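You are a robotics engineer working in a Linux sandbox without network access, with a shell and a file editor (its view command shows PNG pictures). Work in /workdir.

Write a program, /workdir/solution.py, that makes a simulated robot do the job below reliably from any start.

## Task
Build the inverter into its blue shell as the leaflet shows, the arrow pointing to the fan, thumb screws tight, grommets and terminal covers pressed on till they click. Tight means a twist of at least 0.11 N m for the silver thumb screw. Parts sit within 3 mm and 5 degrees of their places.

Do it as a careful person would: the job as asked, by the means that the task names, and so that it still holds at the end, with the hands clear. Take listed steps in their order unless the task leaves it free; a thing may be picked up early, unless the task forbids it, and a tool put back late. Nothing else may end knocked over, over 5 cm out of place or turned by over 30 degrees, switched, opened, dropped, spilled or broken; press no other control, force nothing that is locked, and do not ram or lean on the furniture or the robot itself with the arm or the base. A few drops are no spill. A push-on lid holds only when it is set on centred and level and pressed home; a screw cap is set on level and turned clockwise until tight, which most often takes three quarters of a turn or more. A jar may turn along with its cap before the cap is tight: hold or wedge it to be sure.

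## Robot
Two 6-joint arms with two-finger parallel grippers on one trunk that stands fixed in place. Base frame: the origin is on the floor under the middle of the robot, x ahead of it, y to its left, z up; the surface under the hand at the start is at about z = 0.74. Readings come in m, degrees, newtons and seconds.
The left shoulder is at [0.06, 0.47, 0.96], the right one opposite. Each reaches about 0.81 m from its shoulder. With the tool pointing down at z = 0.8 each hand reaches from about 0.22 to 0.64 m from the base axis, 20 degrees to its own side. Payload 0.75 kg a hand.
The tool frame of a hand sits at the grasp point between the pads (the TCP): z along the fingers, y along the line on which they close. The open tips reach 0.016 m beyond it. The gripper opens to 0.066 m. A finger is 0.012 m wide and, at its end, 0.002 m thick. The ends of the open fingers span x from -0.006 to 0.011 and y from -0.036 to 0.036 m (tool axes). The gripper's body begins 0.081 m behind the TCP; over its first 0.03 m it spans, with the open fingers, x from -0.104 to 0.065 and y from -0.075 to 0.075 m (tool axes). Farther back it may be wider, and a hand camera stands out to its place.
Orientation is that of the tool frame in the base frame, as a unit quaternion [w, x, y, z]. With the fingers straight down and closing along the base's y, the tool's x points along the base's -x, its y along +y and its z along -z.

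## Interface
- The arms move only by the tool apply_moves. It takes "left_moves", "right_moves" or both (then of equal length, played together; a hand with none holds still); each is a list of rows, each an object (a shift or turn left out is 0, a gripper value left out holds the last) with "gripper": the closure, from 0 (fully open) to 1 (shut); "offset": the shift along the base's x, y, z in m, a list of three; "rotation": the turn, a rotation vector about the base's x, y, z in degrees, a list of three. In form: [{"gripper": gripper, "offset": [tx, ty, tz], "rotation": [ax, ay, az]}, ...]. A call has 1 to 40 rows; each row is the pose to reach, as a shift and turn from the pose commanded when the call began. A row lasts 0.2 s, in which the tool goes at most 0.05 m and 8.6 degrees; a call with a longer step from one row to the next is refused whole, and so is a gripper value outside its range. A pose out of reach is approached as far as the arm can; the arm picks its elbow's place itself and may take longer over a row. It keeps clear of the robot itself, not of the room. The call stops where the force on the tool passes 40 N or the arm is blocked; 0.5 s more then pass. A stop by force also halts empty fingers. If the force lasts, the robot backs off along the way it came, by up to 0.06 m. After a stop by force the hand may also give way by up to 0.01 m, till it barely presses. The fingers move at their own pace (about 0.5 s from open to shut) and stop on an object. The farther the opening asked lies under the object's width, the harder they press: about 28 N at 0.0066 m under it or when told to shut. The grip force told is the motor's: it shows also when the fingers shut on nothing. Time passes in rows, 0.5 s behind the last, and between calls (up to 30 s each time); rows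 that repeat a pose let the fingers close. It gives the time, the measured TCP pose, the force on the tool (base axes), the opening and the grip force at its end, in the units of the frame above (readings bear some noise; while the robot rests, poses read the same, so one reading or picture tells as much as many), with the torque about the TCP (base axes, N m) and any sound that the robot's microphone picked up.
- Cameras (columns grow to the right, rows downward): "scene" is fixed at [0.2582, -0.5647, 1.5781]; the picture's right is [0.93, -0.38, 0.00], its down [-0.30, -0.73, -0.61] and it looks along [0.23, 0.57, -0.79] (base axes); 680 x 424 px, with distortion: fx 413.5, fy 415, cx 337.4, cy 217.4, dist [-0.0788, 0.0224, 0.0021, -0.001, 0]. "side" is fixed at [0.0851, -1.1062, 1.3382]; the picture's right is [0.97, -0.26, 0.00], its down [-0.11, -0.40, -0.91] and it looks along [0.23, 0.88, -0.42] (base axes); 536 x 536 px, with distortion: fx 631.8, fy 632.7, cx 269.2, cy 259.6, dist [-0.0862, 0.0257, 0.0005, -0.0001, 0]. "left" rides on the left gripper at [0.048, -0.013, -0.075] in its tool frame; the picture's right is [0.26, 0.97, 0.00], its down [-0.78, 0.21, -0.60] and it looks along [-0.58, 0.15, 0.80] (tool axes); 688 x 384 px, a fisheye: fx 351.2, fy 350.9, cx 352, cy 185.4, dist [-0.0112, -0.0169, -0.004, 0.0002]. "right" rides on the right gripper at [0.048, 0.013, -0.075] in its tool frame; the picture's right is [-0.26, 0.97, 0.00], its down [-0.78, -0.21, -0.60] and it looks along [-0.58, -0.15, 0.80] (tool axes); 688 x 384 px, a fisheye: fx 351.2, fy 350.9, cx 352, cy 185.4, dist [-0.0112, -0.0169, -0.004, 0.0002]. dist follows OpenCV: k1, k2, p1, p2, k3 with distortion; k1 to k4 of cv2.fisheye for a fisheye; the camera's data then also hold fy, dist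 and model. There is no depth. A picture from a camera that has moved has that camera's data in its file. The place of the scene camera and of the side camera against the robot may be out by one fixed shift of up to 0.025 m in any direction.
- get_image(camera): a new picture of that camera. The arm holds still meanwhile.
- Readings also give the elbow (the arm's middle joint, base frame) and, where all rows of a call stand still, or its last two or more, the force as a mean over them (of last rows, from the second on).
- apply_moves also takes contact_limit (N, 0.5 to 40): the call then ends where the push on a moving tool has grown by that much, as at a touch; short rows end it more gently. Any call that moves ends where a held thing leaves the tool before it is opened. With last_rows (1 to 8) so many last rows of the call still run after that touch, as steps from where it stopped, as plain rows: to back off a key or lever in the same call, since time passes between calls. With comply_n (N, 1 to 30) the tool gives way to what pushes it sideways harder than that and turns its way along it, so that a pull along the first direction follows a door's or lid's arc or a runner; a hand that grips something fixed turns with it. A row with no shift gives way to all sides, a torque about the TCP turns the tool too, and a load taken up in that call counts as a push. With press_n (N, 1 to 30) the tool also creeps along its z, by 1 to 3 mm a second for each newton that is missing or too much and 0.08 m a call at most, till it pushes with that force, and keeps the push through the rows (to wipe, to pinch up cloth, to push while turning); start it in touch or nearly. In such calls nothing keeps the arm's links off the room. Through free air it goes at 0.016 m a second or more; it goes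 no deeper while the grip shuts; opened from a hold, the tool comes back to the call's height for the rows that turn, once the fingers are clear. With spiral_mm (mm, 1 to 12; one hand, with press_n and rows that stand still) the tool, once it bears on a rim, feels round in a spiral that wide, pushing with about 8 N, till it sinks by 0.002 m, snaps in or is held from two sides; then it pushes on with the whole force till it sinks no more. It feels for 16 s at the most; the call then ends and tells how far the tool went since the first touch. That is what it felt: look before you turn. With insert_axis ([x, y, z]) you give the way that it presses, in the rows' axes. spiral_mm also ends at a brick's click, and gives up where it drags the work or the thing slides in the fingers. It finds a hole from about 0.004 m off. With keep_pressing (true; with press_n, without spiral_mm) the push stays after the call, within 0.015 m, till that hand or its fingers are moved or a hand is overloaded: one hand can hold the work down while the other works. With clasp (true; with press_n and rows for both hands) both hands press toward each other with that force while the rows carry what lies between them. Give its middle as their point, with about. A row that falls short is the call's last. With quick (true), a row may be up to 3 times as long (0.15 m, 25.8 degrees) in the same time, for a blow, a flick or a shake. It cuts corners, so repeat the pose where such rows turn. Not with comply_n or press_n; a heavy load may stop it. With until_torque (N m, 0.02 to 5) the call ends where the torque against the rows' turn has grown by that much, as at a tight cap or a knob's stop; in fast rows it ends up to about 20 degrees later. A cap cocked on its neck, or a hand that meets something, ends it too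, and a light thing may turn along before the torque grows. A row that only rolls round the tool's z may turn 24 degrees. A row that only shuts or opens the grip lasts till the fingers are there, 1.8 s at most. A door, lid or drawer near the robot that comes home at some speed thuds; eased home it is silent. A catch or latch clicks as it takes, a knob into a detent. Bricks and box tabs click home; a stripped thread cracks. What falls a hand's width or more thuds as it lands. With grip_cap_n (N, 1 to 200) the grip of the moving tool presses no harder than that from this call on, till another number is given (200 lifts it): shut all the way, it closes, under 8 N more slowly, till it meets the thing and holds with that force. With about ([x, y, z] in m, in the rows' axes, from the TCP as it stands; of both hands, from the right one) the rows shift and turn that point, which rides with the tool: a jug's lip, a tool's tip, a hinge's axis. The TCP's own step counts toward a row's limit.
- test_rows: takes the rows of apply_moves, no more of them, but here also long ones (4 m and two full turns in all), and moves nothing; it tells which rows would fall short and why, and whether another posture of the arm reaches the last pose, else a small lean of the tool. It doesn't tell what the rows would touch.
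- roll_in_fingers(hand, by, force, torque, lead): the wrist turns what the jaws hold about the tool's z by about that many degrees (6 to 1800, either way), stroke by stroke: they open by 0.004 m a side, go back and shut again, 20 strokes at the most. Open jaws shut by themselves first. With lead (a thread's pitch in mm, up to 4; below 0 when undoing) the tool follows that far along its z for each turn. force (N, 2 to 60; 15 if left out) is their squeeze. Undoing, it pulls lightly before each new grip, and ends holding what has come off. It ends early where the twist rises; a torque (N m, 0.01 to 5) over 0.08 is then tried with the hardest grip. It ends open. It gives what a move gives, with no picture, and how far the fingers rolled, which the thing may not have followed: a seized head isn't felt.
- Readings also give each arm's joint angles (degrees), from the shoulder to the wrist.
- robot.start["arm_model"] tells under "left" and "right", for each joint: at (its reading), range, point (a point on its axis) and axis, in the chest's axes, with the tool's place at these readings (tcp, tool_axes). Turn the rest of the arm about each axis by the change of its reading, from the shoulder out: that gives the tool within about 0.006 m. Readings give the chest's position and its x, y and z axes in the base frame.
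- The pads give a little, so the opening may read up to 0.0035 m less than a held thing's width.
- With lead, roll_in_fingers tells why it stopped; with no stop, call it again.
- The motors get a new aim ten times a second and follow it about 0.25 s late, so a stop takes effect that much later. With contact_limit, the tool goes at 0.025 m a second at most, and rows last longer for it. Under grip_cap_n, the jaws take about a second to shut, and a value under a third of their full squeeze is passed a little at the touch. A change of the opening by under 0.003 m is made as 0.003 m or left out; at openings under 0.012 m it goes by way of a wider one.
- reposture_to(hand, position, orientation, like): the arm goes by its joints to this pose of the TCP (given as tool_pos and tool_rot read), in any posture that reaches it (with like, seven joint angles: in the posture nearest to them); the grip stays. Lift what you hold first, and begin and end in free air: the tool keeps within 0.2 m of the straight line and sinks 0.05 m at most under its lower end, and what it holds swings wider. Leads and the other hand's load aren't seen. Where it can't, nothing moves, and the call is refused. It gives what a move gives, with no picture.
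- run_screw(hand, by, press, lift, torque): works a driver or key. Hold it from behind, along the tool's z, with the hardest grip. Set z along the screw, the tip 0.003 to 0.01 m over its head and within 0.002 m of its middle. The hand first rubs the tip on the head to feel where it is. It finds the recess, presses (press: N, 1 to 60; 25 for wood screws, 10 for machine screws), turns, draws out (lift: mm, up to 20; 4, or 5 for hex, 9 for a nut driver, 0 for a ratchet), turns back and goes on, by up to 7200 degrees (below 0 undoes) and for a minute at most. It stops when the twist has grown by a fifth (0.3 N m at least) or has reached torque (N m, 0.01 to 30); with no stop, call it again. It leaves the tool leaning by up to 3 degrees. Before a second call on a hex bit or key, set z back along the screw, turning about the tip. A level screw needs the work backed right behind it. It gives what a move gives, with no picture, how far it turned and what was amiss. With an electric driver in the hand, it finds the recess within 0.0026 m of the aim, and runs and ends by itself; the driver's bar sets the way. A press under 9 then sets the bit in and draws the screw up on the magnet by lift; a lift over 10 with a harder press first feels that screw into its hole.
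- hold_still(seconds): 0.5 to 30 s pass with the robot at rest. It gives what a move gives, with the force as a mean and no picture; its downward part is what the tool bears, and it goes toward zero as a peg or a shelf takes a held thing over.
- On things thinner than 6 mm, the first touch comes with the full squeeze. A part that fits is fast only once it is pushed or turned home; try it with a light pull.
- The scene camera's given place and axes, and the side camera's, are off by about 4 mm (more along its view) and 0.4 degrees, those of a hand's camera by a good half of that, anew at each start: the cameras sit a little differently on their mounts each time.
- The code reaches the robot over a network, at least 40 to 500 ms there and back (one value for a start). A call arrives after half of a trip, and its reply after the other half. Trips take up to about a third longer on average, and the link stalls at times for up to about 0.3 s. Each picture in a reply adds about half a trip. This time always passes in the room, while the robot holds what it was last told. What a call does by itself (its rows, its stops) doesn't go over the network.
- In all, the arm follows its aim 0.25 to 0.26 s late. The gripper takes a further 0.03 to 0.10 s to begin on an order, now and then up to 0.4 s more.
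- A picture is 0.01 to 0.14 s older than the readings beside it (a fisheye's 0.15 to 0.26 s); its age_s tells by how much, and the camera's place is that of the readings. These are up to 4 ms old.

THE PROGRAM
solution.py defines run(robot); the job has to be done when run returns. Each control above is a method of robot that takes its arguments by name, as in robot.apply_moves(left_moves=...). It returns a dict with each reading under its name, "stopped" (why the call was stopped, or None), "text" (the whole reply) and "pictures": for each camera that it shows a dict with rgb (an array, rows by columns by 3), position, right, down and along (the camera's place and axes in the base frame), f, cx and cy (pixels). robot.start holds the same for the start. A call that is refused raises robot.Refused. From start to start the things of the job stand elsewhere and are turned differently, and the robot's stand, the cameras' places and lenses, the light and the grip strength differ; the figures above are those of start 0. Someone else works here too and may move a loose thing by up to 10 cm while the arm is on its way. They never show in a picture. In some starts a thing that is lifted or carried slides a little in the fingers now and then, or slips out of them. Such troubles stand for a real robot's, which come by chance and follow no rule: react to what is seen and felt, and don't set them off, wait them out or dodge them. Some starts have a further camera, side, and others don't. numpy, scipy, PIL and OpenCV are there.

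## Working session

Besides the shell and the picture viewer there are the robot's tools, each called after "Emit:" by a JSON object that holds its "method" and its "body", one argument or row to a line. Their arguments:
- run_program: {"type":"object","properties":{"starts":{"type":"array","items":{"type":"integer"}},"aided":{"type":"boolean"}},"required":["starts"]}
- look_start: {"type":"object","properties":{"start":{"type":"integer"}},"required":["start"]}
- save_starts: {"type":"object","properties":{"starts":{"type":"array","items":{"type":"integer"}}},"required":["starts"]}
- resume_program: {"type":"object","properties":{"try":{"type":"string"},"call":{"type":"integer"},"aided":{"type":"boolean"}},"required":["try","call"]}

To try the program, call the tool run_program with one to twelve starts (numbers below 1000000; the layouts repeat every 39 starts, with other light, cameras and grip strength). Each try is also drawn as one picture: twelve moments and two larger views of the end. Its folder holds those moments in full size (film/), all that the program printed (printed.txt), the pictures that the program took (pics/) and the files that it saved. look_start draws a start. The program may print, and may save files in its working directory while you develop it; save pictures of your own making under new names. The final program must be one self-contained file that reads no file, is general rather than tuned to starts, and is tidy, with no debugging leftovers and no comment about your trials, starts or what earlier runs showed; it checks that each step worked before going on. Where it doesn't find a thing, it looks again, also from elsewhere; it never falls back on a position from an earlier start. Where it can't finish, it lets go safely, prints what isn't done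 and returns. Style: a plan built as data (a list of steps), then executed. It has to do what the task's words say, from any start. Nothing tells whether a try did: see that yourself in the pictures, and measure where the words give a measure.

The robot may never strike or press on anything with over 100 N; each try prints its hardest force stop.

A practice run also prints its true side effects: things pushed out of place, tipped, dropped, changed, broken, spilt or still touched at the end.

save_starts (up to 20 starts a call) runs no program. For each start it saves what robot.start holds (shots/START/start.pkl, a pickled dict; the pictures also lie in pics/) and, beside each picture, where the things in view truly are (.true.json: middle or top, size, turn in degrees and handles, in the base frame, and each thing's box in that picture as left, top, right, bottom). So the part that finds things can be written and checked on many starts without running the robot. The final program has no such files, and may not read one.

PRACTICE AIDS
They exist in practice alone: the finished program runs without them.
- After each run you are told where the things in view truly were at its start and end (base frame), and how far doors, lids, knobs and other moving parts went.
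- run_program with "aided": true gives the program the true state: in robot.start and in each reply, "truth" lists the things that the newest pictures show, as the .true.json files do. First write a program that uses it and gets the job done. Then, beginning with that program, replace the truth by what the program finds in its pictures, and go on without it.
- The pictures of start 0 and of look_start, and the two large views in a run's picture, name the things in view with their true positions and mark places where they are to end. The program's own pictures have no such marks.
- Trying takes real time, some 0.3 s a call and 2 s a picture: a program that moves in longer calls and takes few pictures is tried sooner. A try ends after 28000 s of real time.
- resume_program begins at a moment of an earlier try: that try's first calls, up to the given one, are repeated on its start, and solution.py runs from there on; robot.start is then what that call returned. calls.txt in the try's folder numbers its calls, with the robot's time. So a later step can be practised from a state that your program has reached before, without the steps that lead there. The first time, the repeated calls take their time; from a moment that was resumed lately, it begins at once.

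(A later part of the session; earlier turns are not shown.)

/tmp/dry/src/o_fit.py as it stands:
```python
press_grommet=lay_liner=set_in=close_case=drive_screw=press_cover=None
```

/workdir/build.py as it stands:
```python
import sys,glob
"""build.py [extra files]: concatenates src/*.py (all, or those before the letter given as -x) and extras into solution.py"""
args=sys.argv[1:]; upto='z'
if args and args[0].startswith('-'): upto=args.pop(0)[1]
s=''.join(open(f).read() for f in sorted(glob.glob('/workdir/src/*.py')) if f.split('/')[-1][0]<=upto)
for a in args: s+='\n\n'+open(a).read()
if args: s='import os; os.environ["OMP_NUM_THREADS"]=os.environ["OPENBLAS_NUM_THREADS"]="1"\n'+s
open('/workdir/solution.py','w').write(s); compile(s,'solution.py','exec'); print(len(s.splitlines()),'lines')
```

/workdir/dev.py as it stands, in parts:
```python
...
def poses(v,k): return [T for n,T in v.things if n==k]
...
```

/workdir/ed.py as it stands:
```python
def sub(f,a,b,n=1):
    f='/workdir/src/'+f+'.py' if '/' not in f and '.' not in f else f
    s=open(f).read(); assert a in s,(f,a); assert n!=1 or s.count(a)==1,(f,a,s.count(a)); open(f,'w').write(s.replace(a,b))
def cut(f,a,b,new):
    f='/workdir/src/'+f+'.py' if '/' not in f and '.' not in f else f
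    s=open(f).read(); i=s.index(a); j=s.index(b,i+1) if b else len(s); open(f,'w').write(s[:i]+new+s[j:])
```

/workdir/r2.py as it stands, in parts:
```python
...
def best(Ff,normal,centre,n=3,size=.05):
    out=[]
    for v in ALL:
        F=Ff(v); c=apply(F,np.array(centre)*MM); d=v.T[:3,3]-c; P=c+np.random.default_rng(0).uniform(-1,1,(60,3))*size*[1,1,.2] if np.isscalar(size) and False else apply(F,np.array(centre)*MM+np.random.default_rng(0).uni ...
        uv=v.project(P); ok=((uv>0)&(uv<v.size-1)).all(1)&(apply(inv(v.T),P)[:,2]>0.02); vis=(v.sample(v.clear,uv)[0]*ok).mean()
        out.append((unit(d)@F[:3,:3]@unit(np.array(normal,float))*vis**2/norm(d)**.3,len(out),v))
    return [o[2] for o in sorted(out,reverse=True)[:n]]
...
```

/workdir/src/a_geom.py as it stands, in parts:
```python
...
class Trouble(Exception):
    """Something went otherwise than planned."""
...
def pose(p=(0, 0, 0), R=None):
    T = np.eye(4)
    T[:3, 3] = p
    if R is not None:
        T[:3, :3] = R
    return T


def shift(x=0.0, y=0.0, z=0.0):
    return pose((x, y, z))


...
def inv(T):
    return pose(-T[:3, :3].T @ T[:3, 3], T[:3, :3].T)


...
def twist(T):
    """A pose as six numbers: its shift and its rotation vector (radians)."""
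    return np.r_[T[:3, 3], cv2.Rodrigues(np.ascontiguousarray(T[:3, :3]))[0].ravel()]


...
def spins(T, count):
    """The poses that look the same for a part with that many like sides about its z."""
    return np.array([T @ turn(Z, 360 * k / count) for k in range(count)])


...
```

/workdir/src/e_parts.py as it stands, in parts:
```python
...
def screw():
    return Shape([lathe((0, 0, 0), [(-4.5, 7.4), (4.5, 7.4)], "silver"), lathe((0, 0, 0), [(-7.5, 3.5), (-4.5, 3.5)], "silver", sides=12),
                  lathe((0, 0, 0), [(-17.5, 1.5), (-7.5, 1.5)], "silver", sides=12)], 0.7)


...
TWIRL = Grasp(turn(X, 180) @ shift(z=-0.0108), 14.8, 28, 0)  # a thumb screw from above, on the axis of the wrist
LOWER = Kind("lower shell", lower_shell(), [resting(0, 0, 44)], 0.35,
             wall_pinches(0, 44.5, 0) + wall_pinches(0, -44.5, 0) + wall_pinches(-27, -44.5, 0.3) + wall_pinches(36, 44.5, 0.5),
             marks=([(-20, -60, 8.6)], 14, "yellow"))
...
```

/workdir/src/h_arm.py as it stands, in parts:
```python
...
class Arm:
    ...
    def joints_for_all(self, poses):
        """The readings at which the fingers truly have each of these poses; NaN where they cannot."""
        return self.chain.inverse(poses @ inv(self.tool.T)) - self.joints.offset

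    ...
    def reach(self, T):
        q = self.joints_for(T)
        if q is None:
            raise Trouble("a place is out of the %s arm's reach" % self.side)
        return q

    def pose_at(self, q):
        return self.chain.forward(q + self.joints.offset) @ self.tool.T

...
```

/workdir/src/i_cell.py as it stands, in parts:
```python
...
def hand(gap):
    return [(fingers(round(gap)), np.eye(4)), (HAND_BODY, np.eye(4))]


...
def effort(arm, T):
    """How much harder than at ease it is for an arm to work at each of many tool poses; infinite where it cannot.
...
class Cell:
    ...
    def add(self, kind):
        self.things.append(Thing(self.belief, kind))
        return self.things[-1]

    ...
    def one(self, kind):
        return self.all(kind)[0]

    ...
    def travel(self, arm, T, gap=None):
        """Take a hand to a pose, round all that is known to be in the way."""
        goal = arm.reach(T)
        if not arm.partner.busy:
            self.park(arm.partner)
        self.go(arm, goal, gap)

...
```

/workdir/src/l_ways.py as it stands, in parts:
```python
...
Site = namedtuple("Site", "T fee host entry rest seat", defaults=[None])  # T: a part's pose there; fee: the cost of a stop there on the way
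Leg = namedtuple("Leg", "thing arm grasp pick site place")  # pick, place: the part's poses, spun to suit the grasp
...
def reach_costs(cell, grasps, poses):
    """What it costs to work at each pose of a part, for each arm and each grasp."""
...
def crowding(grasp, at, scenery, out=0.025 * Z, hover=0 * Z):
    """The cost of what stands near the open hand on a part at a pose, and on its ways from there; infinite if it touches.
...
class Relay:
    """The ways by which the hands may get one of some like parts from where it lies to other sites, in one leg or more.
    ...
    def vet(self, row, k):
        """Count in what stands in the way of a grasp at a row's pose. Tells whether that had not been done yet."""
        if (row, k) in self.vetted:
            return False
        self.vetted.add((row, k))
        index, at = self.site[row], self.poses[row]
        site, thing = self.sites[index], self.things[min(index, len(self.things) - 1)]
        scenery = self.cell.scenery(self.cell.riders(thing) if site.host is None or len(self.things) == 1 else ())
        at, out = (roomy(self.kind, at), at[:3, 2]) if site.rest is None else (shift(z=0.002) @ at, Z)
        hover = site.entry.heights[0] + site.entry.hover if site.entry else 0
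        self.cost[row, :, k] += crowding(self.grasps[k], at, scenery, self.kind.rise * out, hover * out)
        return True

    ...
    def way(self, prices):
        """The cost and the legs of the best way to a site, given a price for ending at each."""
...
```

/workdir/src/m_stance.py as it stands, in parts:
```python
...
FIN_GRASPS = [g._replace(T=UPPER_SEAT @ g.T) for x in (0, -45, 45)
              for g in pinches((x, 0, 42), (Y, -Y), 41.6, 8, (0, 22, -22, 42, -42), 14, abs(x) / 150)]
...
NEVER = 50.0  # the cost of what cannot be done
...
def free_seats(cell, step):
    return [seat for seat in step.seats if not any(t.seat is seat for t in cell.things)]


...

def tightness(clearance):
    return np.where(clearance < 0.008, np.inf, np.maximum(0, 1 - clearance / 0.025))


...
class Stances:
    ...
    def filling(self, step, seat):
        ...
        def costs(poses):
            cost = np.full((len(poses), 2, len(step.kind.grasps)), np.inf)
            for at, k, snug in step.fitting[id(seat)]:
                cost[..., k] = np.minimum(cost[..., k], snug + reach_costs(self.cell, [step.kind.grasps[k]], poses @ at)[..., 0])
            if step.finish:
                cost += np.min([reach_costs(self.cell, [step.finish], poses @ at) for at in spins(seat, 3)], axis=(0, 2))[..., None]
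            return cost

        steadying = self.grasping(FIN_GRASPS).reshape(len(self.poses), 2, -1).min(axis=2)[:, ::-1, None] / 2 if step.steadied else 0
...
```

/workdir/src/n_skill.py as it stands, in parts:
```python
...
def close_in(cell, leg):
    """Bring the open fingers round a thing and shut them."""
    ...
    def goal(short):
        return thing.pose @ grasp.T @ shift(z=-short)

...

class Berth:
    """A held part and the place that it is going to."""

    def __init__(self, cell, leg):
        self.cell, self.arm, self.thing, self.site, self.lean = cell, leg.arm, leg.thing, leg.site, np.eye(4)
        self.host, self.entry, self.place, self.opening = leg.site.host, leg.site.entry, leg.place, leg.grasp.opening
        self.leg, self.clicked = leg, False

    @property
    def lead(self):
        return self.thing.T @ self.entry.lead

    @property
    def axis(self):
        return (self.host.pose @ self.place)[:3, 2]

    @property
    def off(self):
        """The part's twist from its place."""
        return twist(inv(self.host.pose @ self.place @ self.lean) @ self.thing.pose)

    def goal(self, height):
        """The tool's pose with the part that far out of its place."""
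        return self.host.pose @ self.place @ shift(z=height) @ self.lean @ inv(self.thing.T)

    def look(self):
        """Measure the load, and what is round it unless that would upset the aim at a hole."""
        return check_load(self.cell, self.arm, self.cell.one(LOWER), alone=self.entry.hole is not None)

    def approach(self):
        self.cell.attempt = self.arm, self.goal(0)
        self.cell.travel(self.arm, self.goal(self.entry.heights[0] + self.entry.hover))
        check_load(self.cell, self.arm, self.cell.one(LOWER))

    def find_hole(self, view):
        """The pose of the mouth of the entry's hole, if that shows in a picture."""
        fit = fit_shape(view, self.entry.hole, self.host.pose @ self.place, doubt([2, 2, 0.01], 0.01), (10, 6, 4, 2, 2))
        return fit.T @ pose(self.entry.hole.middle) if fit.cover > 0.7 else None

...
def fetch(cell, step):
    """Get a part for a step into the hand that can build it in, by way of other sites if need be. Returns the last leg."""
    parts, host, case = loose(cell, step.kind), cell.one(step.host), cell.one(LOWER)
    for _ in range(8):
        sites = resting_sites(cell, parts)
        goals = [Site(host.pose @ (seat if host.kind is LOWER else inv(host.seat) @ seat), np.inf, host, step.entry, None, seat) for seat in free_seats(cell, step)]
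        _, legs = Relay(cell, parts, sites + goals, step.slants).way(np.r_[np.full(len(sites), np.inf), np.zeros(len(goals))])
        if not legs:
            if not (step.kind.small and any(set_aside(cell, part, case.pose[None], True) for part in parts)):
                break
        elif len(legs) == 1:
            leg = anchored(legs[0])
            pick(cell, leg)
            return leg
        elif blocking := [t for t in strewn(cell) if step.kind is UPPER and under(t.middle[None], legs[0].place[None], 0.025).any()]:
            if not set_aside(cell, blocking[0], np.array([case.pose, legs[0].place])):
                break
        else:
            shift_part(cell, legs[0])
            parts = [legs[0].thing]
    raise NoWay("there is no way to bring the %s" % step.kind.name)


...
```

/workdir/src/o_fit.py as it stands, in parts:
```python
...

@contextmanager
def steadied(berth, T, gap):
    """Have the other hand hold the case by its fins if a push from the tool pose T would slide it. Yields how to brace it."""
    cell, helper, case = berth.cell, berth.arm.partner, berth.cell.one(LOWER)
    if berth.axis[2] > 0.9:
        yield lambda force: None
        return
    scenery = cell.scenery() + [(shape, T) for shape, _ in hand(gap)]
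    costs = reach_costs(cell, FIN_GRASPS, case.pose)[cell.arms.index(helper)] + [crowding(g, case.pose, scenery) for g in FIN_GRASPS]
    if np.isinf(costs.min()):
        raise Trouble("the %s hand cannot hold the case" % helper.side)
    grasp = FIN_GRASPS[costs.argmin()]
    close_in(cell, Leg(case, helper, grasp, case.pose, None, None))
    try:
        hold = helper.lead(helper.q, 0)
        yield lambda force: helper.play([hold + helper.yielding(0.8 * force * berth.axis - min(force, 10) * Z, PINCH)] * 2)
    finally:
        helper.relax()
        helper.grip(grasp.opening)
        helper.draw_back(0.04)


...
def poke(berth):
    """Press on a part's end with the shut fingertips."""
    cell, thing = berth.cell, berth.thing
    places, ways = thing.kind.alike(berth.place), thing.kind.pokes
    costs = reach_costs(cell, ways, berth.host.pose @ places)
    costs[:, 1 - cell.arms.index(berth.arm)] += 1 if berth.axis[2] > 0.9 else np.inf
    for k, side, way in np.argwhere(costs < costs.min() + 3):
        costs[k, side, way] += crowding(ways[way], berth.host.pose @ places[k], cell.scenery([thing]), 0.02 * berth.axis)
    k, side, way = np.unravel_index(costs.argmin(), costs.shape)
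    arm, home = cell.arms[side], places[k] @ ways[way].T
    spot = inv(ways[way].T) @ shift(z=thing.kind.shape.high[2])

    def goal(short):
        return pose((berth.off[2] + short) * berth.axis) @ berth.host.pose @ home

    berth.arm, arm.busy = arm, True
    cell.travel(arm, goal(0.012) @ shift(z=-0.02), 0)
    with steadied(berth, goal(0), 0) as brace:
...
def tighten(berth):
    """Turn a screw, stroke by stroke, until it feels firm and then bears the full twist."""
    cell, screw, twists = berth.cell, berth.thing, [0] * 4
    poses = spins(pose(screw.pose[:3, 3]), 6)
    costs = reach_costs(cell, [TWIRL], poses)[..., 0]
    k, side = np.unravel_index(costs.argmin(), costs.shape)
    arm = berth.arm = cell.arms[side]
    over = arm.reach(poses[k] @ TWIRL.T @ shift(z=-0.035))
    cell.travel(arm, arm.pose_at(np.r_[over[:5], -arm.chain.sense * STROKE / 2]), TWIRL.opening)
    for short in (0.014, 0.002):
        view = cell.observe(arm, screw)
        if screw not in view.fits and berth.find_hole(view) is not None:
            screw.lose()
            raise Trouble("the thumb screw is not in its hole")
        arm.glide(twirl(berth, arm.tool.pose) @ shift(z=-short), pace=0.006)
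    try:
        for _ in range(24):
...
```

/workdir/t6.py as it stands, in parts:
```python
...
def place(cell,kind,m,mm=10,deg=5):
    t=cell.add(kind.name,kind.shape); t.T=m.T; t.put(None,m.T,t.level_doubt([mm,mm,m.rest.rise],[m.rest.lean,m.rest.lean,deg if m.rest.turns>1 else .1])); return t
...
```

```bash
cd /workdir && grep -E "TROUBLE" /tmp/mock/log.txt | cut -c1-170; (timeout 500 python mock.py 4 0 2>&1 | tail -3; grep -E "Traceback|Error|FAILED|TROUBLE" /tmp/mock/log.txt | cut -c1-170)
```

```text
   TROUBLE ('the right hand was stopped by chance',) @ play < advance < enter < work_in < insert < put_down < shift_part < set_aside < stand_case
   TROUBLE ('the grommet is not where it was',) @ sight < close_in < close_in < pick < fetch < carry_out
   TROUBLE ('the left hand was stopped by chance',) @ play < steer < glide < poke < press_home < carry_out
   TROUBLE ('the left hand was stopped by chance',) @ play < spy < push < press < poke < press_home < carry_out
   TROUBLE ('the left hand was stopped by chance',) @ play < steer < glide < close_in < close_in < pick
   TROUBLE ('the left hand was stopped by chance',) @ play < steer < glide < close_in < close_in < pick
   TROUBLE ('the left hand was stopped by chance',) @ play < steer < glide < pick < fetch < carry_out
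   TROUBLE ('the right hand was stopped by chance',) @ play < relax < release < let_go < put_down < shift_part < set_aside < stand_case < carry_out
   TROUBLE ('the right hand was stopped by chance',) @ play < nudge < settle < enter < work_in < insert
   TROUBLE ('the right hand was stopped by chance',) @ play < steer < glide < close_in < close_in < pick
   TROUBLE ('the right hand was stopped by chance',) @ play < steer < go < travel < close_in < close_in < pick
   TROUBLE ('the right hand was stopped by chance',) @ play < grip < close_in < close_in < pick < shift_part < set_aside < fetch
   TROUBLE ('the left hand was stopped by chance',) @ play < steer < glide < sink < work_in < insert < set_in < carry_out
   TROUBLE ('the left hand was stopped by chance',) @ play < steer < glide < draw_back < let_go < put_down < put_back < clear_away
   TROUBLE ('the left hand was stopped by chance',) @ play < nudge < settle < enter < work_in < insert
   TROUBLE ('the left hand was stopped by chance',) @ play < grip < close_in < close_in < true_lid < carry_out < run
   TROUBLE ('the left hand was stopped by chance',) @ play < steer < go < travel < close_in < close_in < pick
   TROUBLE ('the left hand was stopped by chance',) @ play < steer < glide < draw_back < let_go < stand_screw < carry_out < run
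   TROUBLE ('the left hand was stopped by chance',) @ play < wind < tighten < carry_out < run < <module>
   TROUBLE ('the left hand was stopped by chance',) @ play < grip < tighten < carry_out < run < <module>
   TROUBLE ("a place is out of the left arm's reach",) @ reach < tighten < carry_out < run < <module>
   TROUBLE ("a place is out of the left arm's reach",) @ reach < tighten < carry_out < run < <module>
   TROUBLE ("a place is out of the left arm's reach",) @ reach < tighten < carry_out < run < <module>
   TROUBLE ('the right hand was stopped by chance',) @ play < steer < glide < close_in < close_in < pick
   TROUBLE ('the left hand was stopped by chance',) @ play < steer < glide < poke < press_home < carry_out
mock 4: robot 1957 s, real 66 s
```

```bash
cd /workdir && cat > /tmp/x.py <<'EOF'
from ed import *
cut('o_fit','    poses = spins(pose(screw.pose[:3, 3]), 6)','    cell.travel(arm, arm.pose_at(np.r_[over','''    poses = spins(pose(screw.pose[:3, 3]), 6) @ TWIRL.T @ shift(z=-0.035)
    costs = np.array([np.minimum(effort(arm, poses), NEVER) + np.isnan(arm.joints_for_all(poses)[:, 0]) for arm in cell.arms])
    side, k = np.unravel_index(costs.argmin(), costs.shape)
    arm = berth.arm = cell.arms[side]
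    over = arm.reach(poses[k])
''')
EOF
PYTHONPATH=$PYTHONPATH:. python /tmp/x.py && python build.py exp/hook.py && (timeout 500 python mock.py 29 0 2>&1 | tail -3; grep -E "Traceback|Error|FAILED|TROUBLE" /tmp/mock/log.txt | cut -c1-170)
```

```text
3129 lines
FAILED thumb screw enough
mock 29: robot 1547 s, real 65 s
   TROUBLE ("a place is out of the left arm's reach",) @ reach < tighten < carry_out < run < <module>
   TROUBLE ("a place is out of the left arm's reach",) @ reach < tighten < carry_out < run < <module>
   TROUBLE ("a place is out of the left arm's reach",) @ reach < tighten < carry_out < run < <module>
   TROUBLE ("a place is out of the left arm's reach",) @ reach < tighten < carry_out < run < <module>
   TROUBLE ("a place is out of the left arm's reach",) @ reach < tighten < carry_out < run < <module>
   TROUBLE ("a place is out of the left arm's reach",) @ reach < tighten < carry_out < run < <module>
FAILED thumb screw enough
```

```bash
cd /workdir && grep -n -B14 -m1 "out of the left" /tmp/mock/log.txt | cut -c1-190; sed -n '/^def tighten/,/^    try:/p' src/o_fit.py
```

```text
481-  inhand 14.0 [ 0.  -0.3 -0.3 -0.   0.   0. ]
482-== t=1125 c=609 cpu=57 bring scr3 to seat [539.5 -21.6 808.5] q [ 54.   55.5  58.9 -50.5  47.9 -96.7]
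483- o181 r scr3:1.00/0.0 low:1.00/0.0 strip:1.00/0.0 rack:1.00/0.0 fan:1.00/0.0 out:1.00/0.0 scr1:1.00/0.0 gro0:1.00/0.0 gro1:1.00/0.0 gro2:1.00/0.0 gro3:1.00/0.0 | 
484-  touch [0. 0. 0.] scr3[540. -21. 831.] y-90 t0 
485- o182 r scr3:1.00/0.0 low:1.00/0.0 strip:1.00/0.0 rack:1.00/0.0 fan:1.00/0.0 out:1.00/0.0 scr1:1.00/0.0 gro0:1.00/0.0 gro1:1.00/0.0 gro2:1.00/0.0 gro3:1.00/0.0 | 
486-  bore [0.2 0. ] expected [-0.  0.] a12 d126
487-  aim [0.2 0. ] inhand [ 0.  -0.3 -0.3 -0.   0.   0. ] scr3[547. -21. 824.] y-90 t0 
488- o183 r scr3:1.00/0.0 | 
489- s n=3 left=0.76 [-0.3  0.4  2.7 -0.1  0.8 -1. ]
490- o184 r scr3:1.00/0.0 | 
491- s n=0 left=0.76 [-0.3  0.4  2.7 -0.1  0.8 -1. ]
492-  entered 0.0087 [ 1.2  0.   6.2 -0.4  0.4 -1. ] F [0 0 0] gap 14.0
493- o185 r scr3:1.00/0.0 | 
494-  sunk True [-0.2  0.1  4.2  0.  -0.   0.1] F [0 0 0] gap 14.0
495:   TROUBLE ("a place is out of the left arm's reach",) @ reach < tighten < carry_out < run < <module>
def tighten(berth):
    """Turn a screw, stroke by stroke, until it feels firm and then bears the full twist."""
    cell, screw, twists = berth.cell, berth.thing, [0] * 4
    poses = spins(pose(screw.pose[:3, 3]), 6) @ TWIRL.T @ shift(z=-0.035)
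    costs = np.array([np.minimum(effort(arm, poses), NEVER) + np.isnan(arm.joints_for_all(poses)[:, 0]) for arm in cell.arms])
    side, k = np.unravel_index(costs.argmin(), costs.shape)
    arm = berth.arm = cell.arms[side]
    over = arm.reach(poses[k])
    cell.travel(arm, arm.pose_at(np.r_[over[:5], -arm.chain.sense * STROKE / 2]), TWIRL.opening)
    for short in (0.014, 0.002):
        view = cell.observe(arm, screw)
        if screw not in view.fits and berth.find_hole(view) is not None:
            screw.lose()
            raise Trouble("the thumb screw is not in its hole")
        arm.glide(twirl(berth, arm.tool.pose) @ shift(z=-short), pace=0.006)
    try:
```

```bash
cd /workdir && cat > /tmp/x.py <<'EOF'
from ed import *
sub('m_stance','''            if step.finish:
                cost += np.min([reach_costs(self.cell, [step.finish], poses @ at) for at in spins(seat, 3)], axis=(0, 2))[..., None]
            return cost
''','''            return cost + finishing(self.cell, step, poses @ seat)[:, None, None]
''')
sub('m_stance','''def tightness(''','''def finishing(cell, step, poses):
    """What it costs to make a step's part fast in each of many poses."""
    if step.finish is None:
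        return np.zeros(len(poses))
    return np.min([reach_costs(cell, [step.finish], poses @ spin) for spin in spins(np.eye(4), 3)], axis=(0, 2, 3))


def tightness(''')
cut('n_skill','        goals = [Site(host.pose @','        if not legs:','''        goals = [Site(host.pose @ (seat if host is case else inv(host.seat) @ seat), np.inf, host, step.entry, None, seat)
                 for seat in free_seats(cell, step)]
        prices = np.r_[np.full(len(sites), np.inf), finishing(cell, step, np.array([goal.T for goal in goals]))]
        _, legs = Relay(cell, parts, sites + goals, step.slants).way(prices)
''')
EOF
PYTHONPATH=$PYTHONPATH:. python /tmp/x.py && python build.py exp/hook.py && grep -n "tmp/mock" mock.py; grep -n "def spins" -A4 src/a_geom.py
```

```text
3136 lines
5:import dry; ref=dry.make(S); os.makedirs('/tmp/mock',exist_ok=True); os.chdir('/tmp/mock')
108:def spins(T, count):
109-    """The poses that look the same for a part with that many like sides about its z."""
110-    return np.array([T @ turn(Z, 360 * k / count) for k in range(count)])
111-
112-
```

```bash
cd /workdir && sed -i "s#os.makedirs('/tmp/mock',exist_ok=True); os.chdir('/tmp/mock')#D=os.environ.get('MD','/tmp/mock'); os.makedirs(D,exist_ok=True); os.chdir(D)#" mock.py && cat > mk.sh <<'EOF'
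#!/bin/bash
# mk.sh starts...
cd /workdir; cp solution.py /tmp/sol_mock.py
echo "$@" | tr ' ' '\n' | xargs -P2 -I{} bash -c 'export MD=/tmp/mock{}; rm -rf $MD; r=$(timeout 600 python mock.py {} ${RATE:-0} 2>&1 | tail -3 | tr "\n" " "); echo "$r $(grep -E "TROUBLE|Error" $MD/log.txt | cut -c12-75 | sort | uniq -c | tr -s " \n" " ")"; rm -f $MD/*.pkl'
EOF
chmod +x mk.sh; grep -n "solution" mock.py; ./mk.sh $(seq 0 38) > v/mk.txt 2>&1
```

```text
1:"""mock.py START [fault-rate]: run solution.py on an ideal robot, with no real vision, to catch plain errors"""
6:src=open('/workdir/solution.py').read(); cutat=src.find('import pickle,time as _time'); G={'__name__':'sol'}
7:exec(compile(src[:cutat] if cutat>0 else src,'solution.py','exec'),G)
72:    exec(compile('\n'*src[:cutat].count('\n')+src[cutat:],'solution.py','exec'),G); G['pickle']=types.SimpleNamespace(dump=lambda *a:0,load=pickle.load); G['LIMIT']=1e9
Still running in the background as job /tmp/bash_jobs.1000/11873b5200f3 (pid 15969).
```

```bash
cd /workdir && sed -E 's/, real [0-9]+ s//; s/mock //; s/robot //' v/mk.txt | cut -c1-200 | tr -s ' ' | paste -sd'|' | cut -c1-3000
```

```text
0: 1798 s |1: 1810 s |3: 1736 s |2: 1934 s |4: 2004 s |5: 1974 s |6: 1978 s 1 ('there is no way to bring the thumb screw',) @ fetch < carry_ou |7: 2118 s |8: 1791 s 1 ('there is no way to bring the red cover',) @ fetch < carry_out |9: 1865 s |FAILED black cover enough 10: 2055 s 6 ('the left hand cannot hold the case',) @ steadied < __enter__ < |11: 1888 s |12: 1860 s |13: 1966 s |FAILED grommet enough 14: 1734 s 6 ("a place is out of the left arm's reach",) @ reach < line < gli |15: 1896 s |16: 1984 s |17: 2308 s 1 ('there is no way to bring the grommet',) @ fetch < carry_out < 1 ('there is no way to bring the thumb screw',) @ fetch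 < carry_ou |18: 1755 s |19: 1993 s |20: 1976 s |21: 1967 s |22: 1849 s |23: 2016 s |25: 2121 s |24: 1742 s |26: 1983 s |27: 1913 s |28: 1775 s |29: 2024 s 1 ("a place is out of the left arm's reach",) @ reach < travel < a |30: 1827 s |31: 1826 s |32: 1935 s |33: 1900 s |34: 1845 s |35: 2020 s |36: 2318 s |37: 1835 s 1 ('there is no way to bring the thumb screw',) @ fetch < carry_ou |38: 1811 s 
```

```bash
cd /workdir && for s in 10 14 29; do echo "--- $s"; grep -E "^==|TROUBLE|FAILED" /tmp/mock$s/log.txt | grep -B5 -A7 -m1 TROUBLE | cut -c1-170; done
```

```text
--- 10
== t=1854 c=1019 cpu=61 plan
== t=1854 c=1019 cpu=61 take blk[ 702. -291.  750.] y-77 t0 right tilt 45 w 18.8 q [ 8.  58.3 65.9 57.3 28.8 99.8]
== t=1878 c=1029 cpu=62 bring blk to seat [420.  106.6 785. ] q [ 67.   57.3  63.5 -67.   33.8 129.7]
== t=1886 c=1031 cpu=62 take low[551.  80. 776.] y0 t0 left tilt -22 w 41.6 q [ 43.1  55.3  49.1 -17.2  60.3  49.8]
== t=1942 c=1066 cpu=62 poke blk
   TROUBLE ('the left hand cannot hold the case',) @ steadied < __enter__ < poke < press_home < carry_out < run
== t=1959 c=1071 cpu=63 poke blk
   TROUBLE ('the left hand cannot hold the case',) @ steadied < __enter__ < poke < press_home < carry_out < run
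== t=1979 c=1076 cpu=64 poke blk
   TROUBLE ('the left hand cannot hold the case',) @ steadied < __enter__ < poke < press_home < carry_out < run
== t=1999 c=1081 cpu=64 poke blk
   TROUBLE ('the left hand cannot hold the case',) @ steadied < __enter__ < poke < press_home < carry_out < run
== t=2019 c=1086 cpu=65 poke blk
--- 14
== t=6 c=2 cpu=1 surveyed low[488. -52. 770.] y-85 t0 liner[475. 245. 758.] y-90 t0 board[337. 293. 764.] y117 t0 pad[572. 245. 753.] y-91 t90 up[ 387. -463.  761.] y-1 t
== t=6 c=2 cpu=2 plan
== t=6 c=2 cpu=9 take scr3[617.  18. 747.] y26 t90 left tilt -48 w 0 q None
   TROUBLE ("a place is out of the left arm's reach",) @ reach < line < glide < close_in < close_in < pick < shift_part < set_aside
== t=26 c=9 cpu=9 plan
== t=26 c=9 cpu=13 take scr3[617.  18. 747.] y-154 t90 left tilt -48 w 0 q None
   TROUBLE ("a place is out of the left arm's reach",) @ reach < line < glide < close_in < close_in < pick < shift_part < set_aside
== t=43 c=16 cpu=13 plan
== t=43 c=16 cpu=17 take scr3[617.  18. 747.] y-154 t90 left tilt -48 w 0 q None
   TROUBLE ("a place is out of the left arm's reach",) @ reach < line < glide < close_in < close_in < pick < shift_part < set_aside
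== t=60 c=23 cpu=17 plan
--- 29
== t=1108 c=600 cpu=54 take scr3[ 371. -123.  747.] y60 t90 left tilt 45 w 14.8 q [ 71.1  60.1  61.5 -55.1  34.5  81.4]
== t=1130 c=610 cpu=54 bring scr3 to seat [539.4 180.4 808.5] q [15.2 52.  66.1 48.6 70.4 69.5]
== t=1255 c=682 cpu=56 plan
== t=1255 c=682 cpu=57 take scr0[523. 259. 747.] y-91 t90 left tilt -110 w 14.8 q [ 27.7  38.9  94.8 -18.1  29.6  41.1]
== t=1274 c=692 cpu=57 bring scr0 to bench [365.  -85.  747.4] q [61.4 58.7 54.  -0.6 47.3  1.7]
   TROUBLE ("a place is out of the left arm's reach",) @ reach < travel < approach < insert < put_down < shift_part < set_aside < stand_case
== t=1274 c=692 cpu=57 put back scr0 [ 0.   0.1  0.  -0.   0.   0. ]
== t=1274 c=692 cpu=57 bring scr0 to bench [505.  265.  747.4] q [ 19.5  36.7  99.4  25.5  31.  -61. ]
== t=1291 c=702 cpu=57 seek scr0
== t=1303 c=707 cpu=57 plan
== t=1303 c=707 cpu=58 take scr0[502. 271. 747.] y30 t90 left tilt -110 w 14.8 q [ 19.5  36.6  99.4  25.5  31.  -61. ]
== t=1321 c=716 cpu=58 bring scr0 to bench [330.  -85.  747.4] q [ 61.   56.7  58.1  12.8  48.3 -36.2]
== t=1340 c=726 cpu=59 seek scr0
```

```bash
cd /workdir && cat > /tmp/x.py <<'EOF'
from ed import *
sub('l_ways','''        self.cost[row, :, k] += crowding(self.grasps[k], at, scenery, self.kind.rise * out, hover * out)
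''','''        tool = self.poses[row] @ self.grasps[k].T
        stops = np.array([pose(-0.003 * out) @ tool, tool @ shift(z=-0.04), pose(max(hover, self.kind.rise) * out) @ tool])
        self.cost[row, :, k] += [np.inf if np.isnan(arm.joints_for_all(stops)).any() else 0 for arm in self.cell.arms]
        self.cost[row, :, k] += crowding(self.grasps[k], at, scenery, self.kind.rise * out, hover * out)
''')
cut('o_fit','@contextmanager\ndef steadied','    close_in(cell, Leg(case, helper','''def steadying(berth, T, gap):
    """The cost of each grasp by which the other hand may hold the case by its fins. A push from above needs none."""
    cell, case = berth.cell, berth.cell.one(LOWER)
    if berth.axis[2] > 0.9:
        return np.zeros(1)
    scenery = cell.scenery() + [(shape, T) for shape, _ in hand(gap)]
    costs = reach_costs(cell, FIN_GRASPS, case.pose)[cell.arms.index(berth.arm.partner)]
    return np.array([cost + crowding(grasp, case.pose, scenery) if cost < NEVER else np.inf for grasp, cost in zip(FIN_GRASPS, costs)])


@contextmanager
def steadied(berth, T, gap):
    """Have the other hand hold the case if a push from the tool pose T would slide it. Yields how to brace it."""
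    cell, helper, case, costs = berth.cell, berth.arm.partner, berth.cell.one(LOWER), steadying(berth, T, gap)
    if berth.axis[2] > 0.9:
        yield lambda force: None
        return
    if np.isinf(costs.min()):
        raise Trouble("the %s hand cannot hold the case" % helper.side)
    grasp = FIN_GRASPS[costs.argmin()]
''')
cut('o_fit','    for k, side, way in np.argwhere(costs < costs.min() + 3):','    arm, home = cell.arms[side]','''    vetted = set()
    while (best := np.unravel_index(costs.argmin(), costs.shape)) not in vetted:
        vetted.add(best)
        at, way = berth.host.pose @ places[best[0]], ways[best[2]]
        costs[best] += crowding(way, at, cell.scenery([thing]), 0.02 * berth.axis)
        costs[best] += steadying(berth, at @ way.T, 0).min() / 2 if np.isfinite(costs[best]) else 0
    k, side, way = best
''')
EOF
PYTHONPATH=$PYTHONPATH:. python /tmp/x.py && python build.py exp/hook.py && ./mk.sh 10 14 29 34 17 32 2>&1 | cut -c1-250
```

```text
3151 lines
mock 10: robot 2009 s, real 72 s  
mock 14: robot 2029 s, real 82 s  
mock 34: robot 1845 s, real 62 s  
mock 29: robot 2024 s, real 73 s   1 ("a place is out of the left arm's reach",) @ reach < travel < a 
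mock 17: robot 2308 s, real 76 s   1 ('there is no way to bring the grommet',) @ fetch < carry_out < 1 ('there is no way to bring the thumb screw',) @ fetch < carry_ou 
mock 32: robot 1935 s, real 87 s  
```

```bash
cd /workdir && cat > /tmp/x.py <<'EOF'
from ed import *
cut('n_skill','class Berth:','    def look(self):','''class Berth:
    """A held part and the place that it is going to. The z of `upright`, in the part's frame, is the way out of that place."""

    def __init__(self, cell, leg):
        self.cell, self.arm, self.thing, self.site, self.lean = cell, leg.arm, leg.thing, leg.site, np.eye(4)
        self.host, self.entry, self.place, self.opening = leg.site.host, leg.site.entry, leg.place, leg.grasp.opening
        self.leg, self.clicked = leg, False
        self.upright = pose(R=(self.host.pose @ self.place)[:3, :3].T) if leg.site.rest and leg.site.rest.lying else np.eye(4)

    @property
    def lead(self):
        return self.thing.T @ self.upright @ self.entry.lead

    @property
    def target(self):
        return self.host.pose @ self.place @ self.upright

    @property
    def axis(self):
        return self.target[:3, 2]

    @property
    def off(self):
        """The part's twist from its place."""
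        return twist(inv(self.target @ self.lean) @ self.thing.pose @ self.upright)

    def goal(self, height):
        """The tool's pose with the part that far out of its place."""
        return self.target @ shift(z=height) @ self.lean @ inv(self.thing.T @ self.upright)

''')
EOF
PYTHONPATH=$PYTHONPATH:. python /tmp/x.py && python build.py exp/hook.py && ./mk.sh 29 14 2>&1 | cut -c1-250
```

```text
3156 lines
mock 29: robot 2092 s, real 76 s  
mock 14: robot 2103 s, real 86 s  
```

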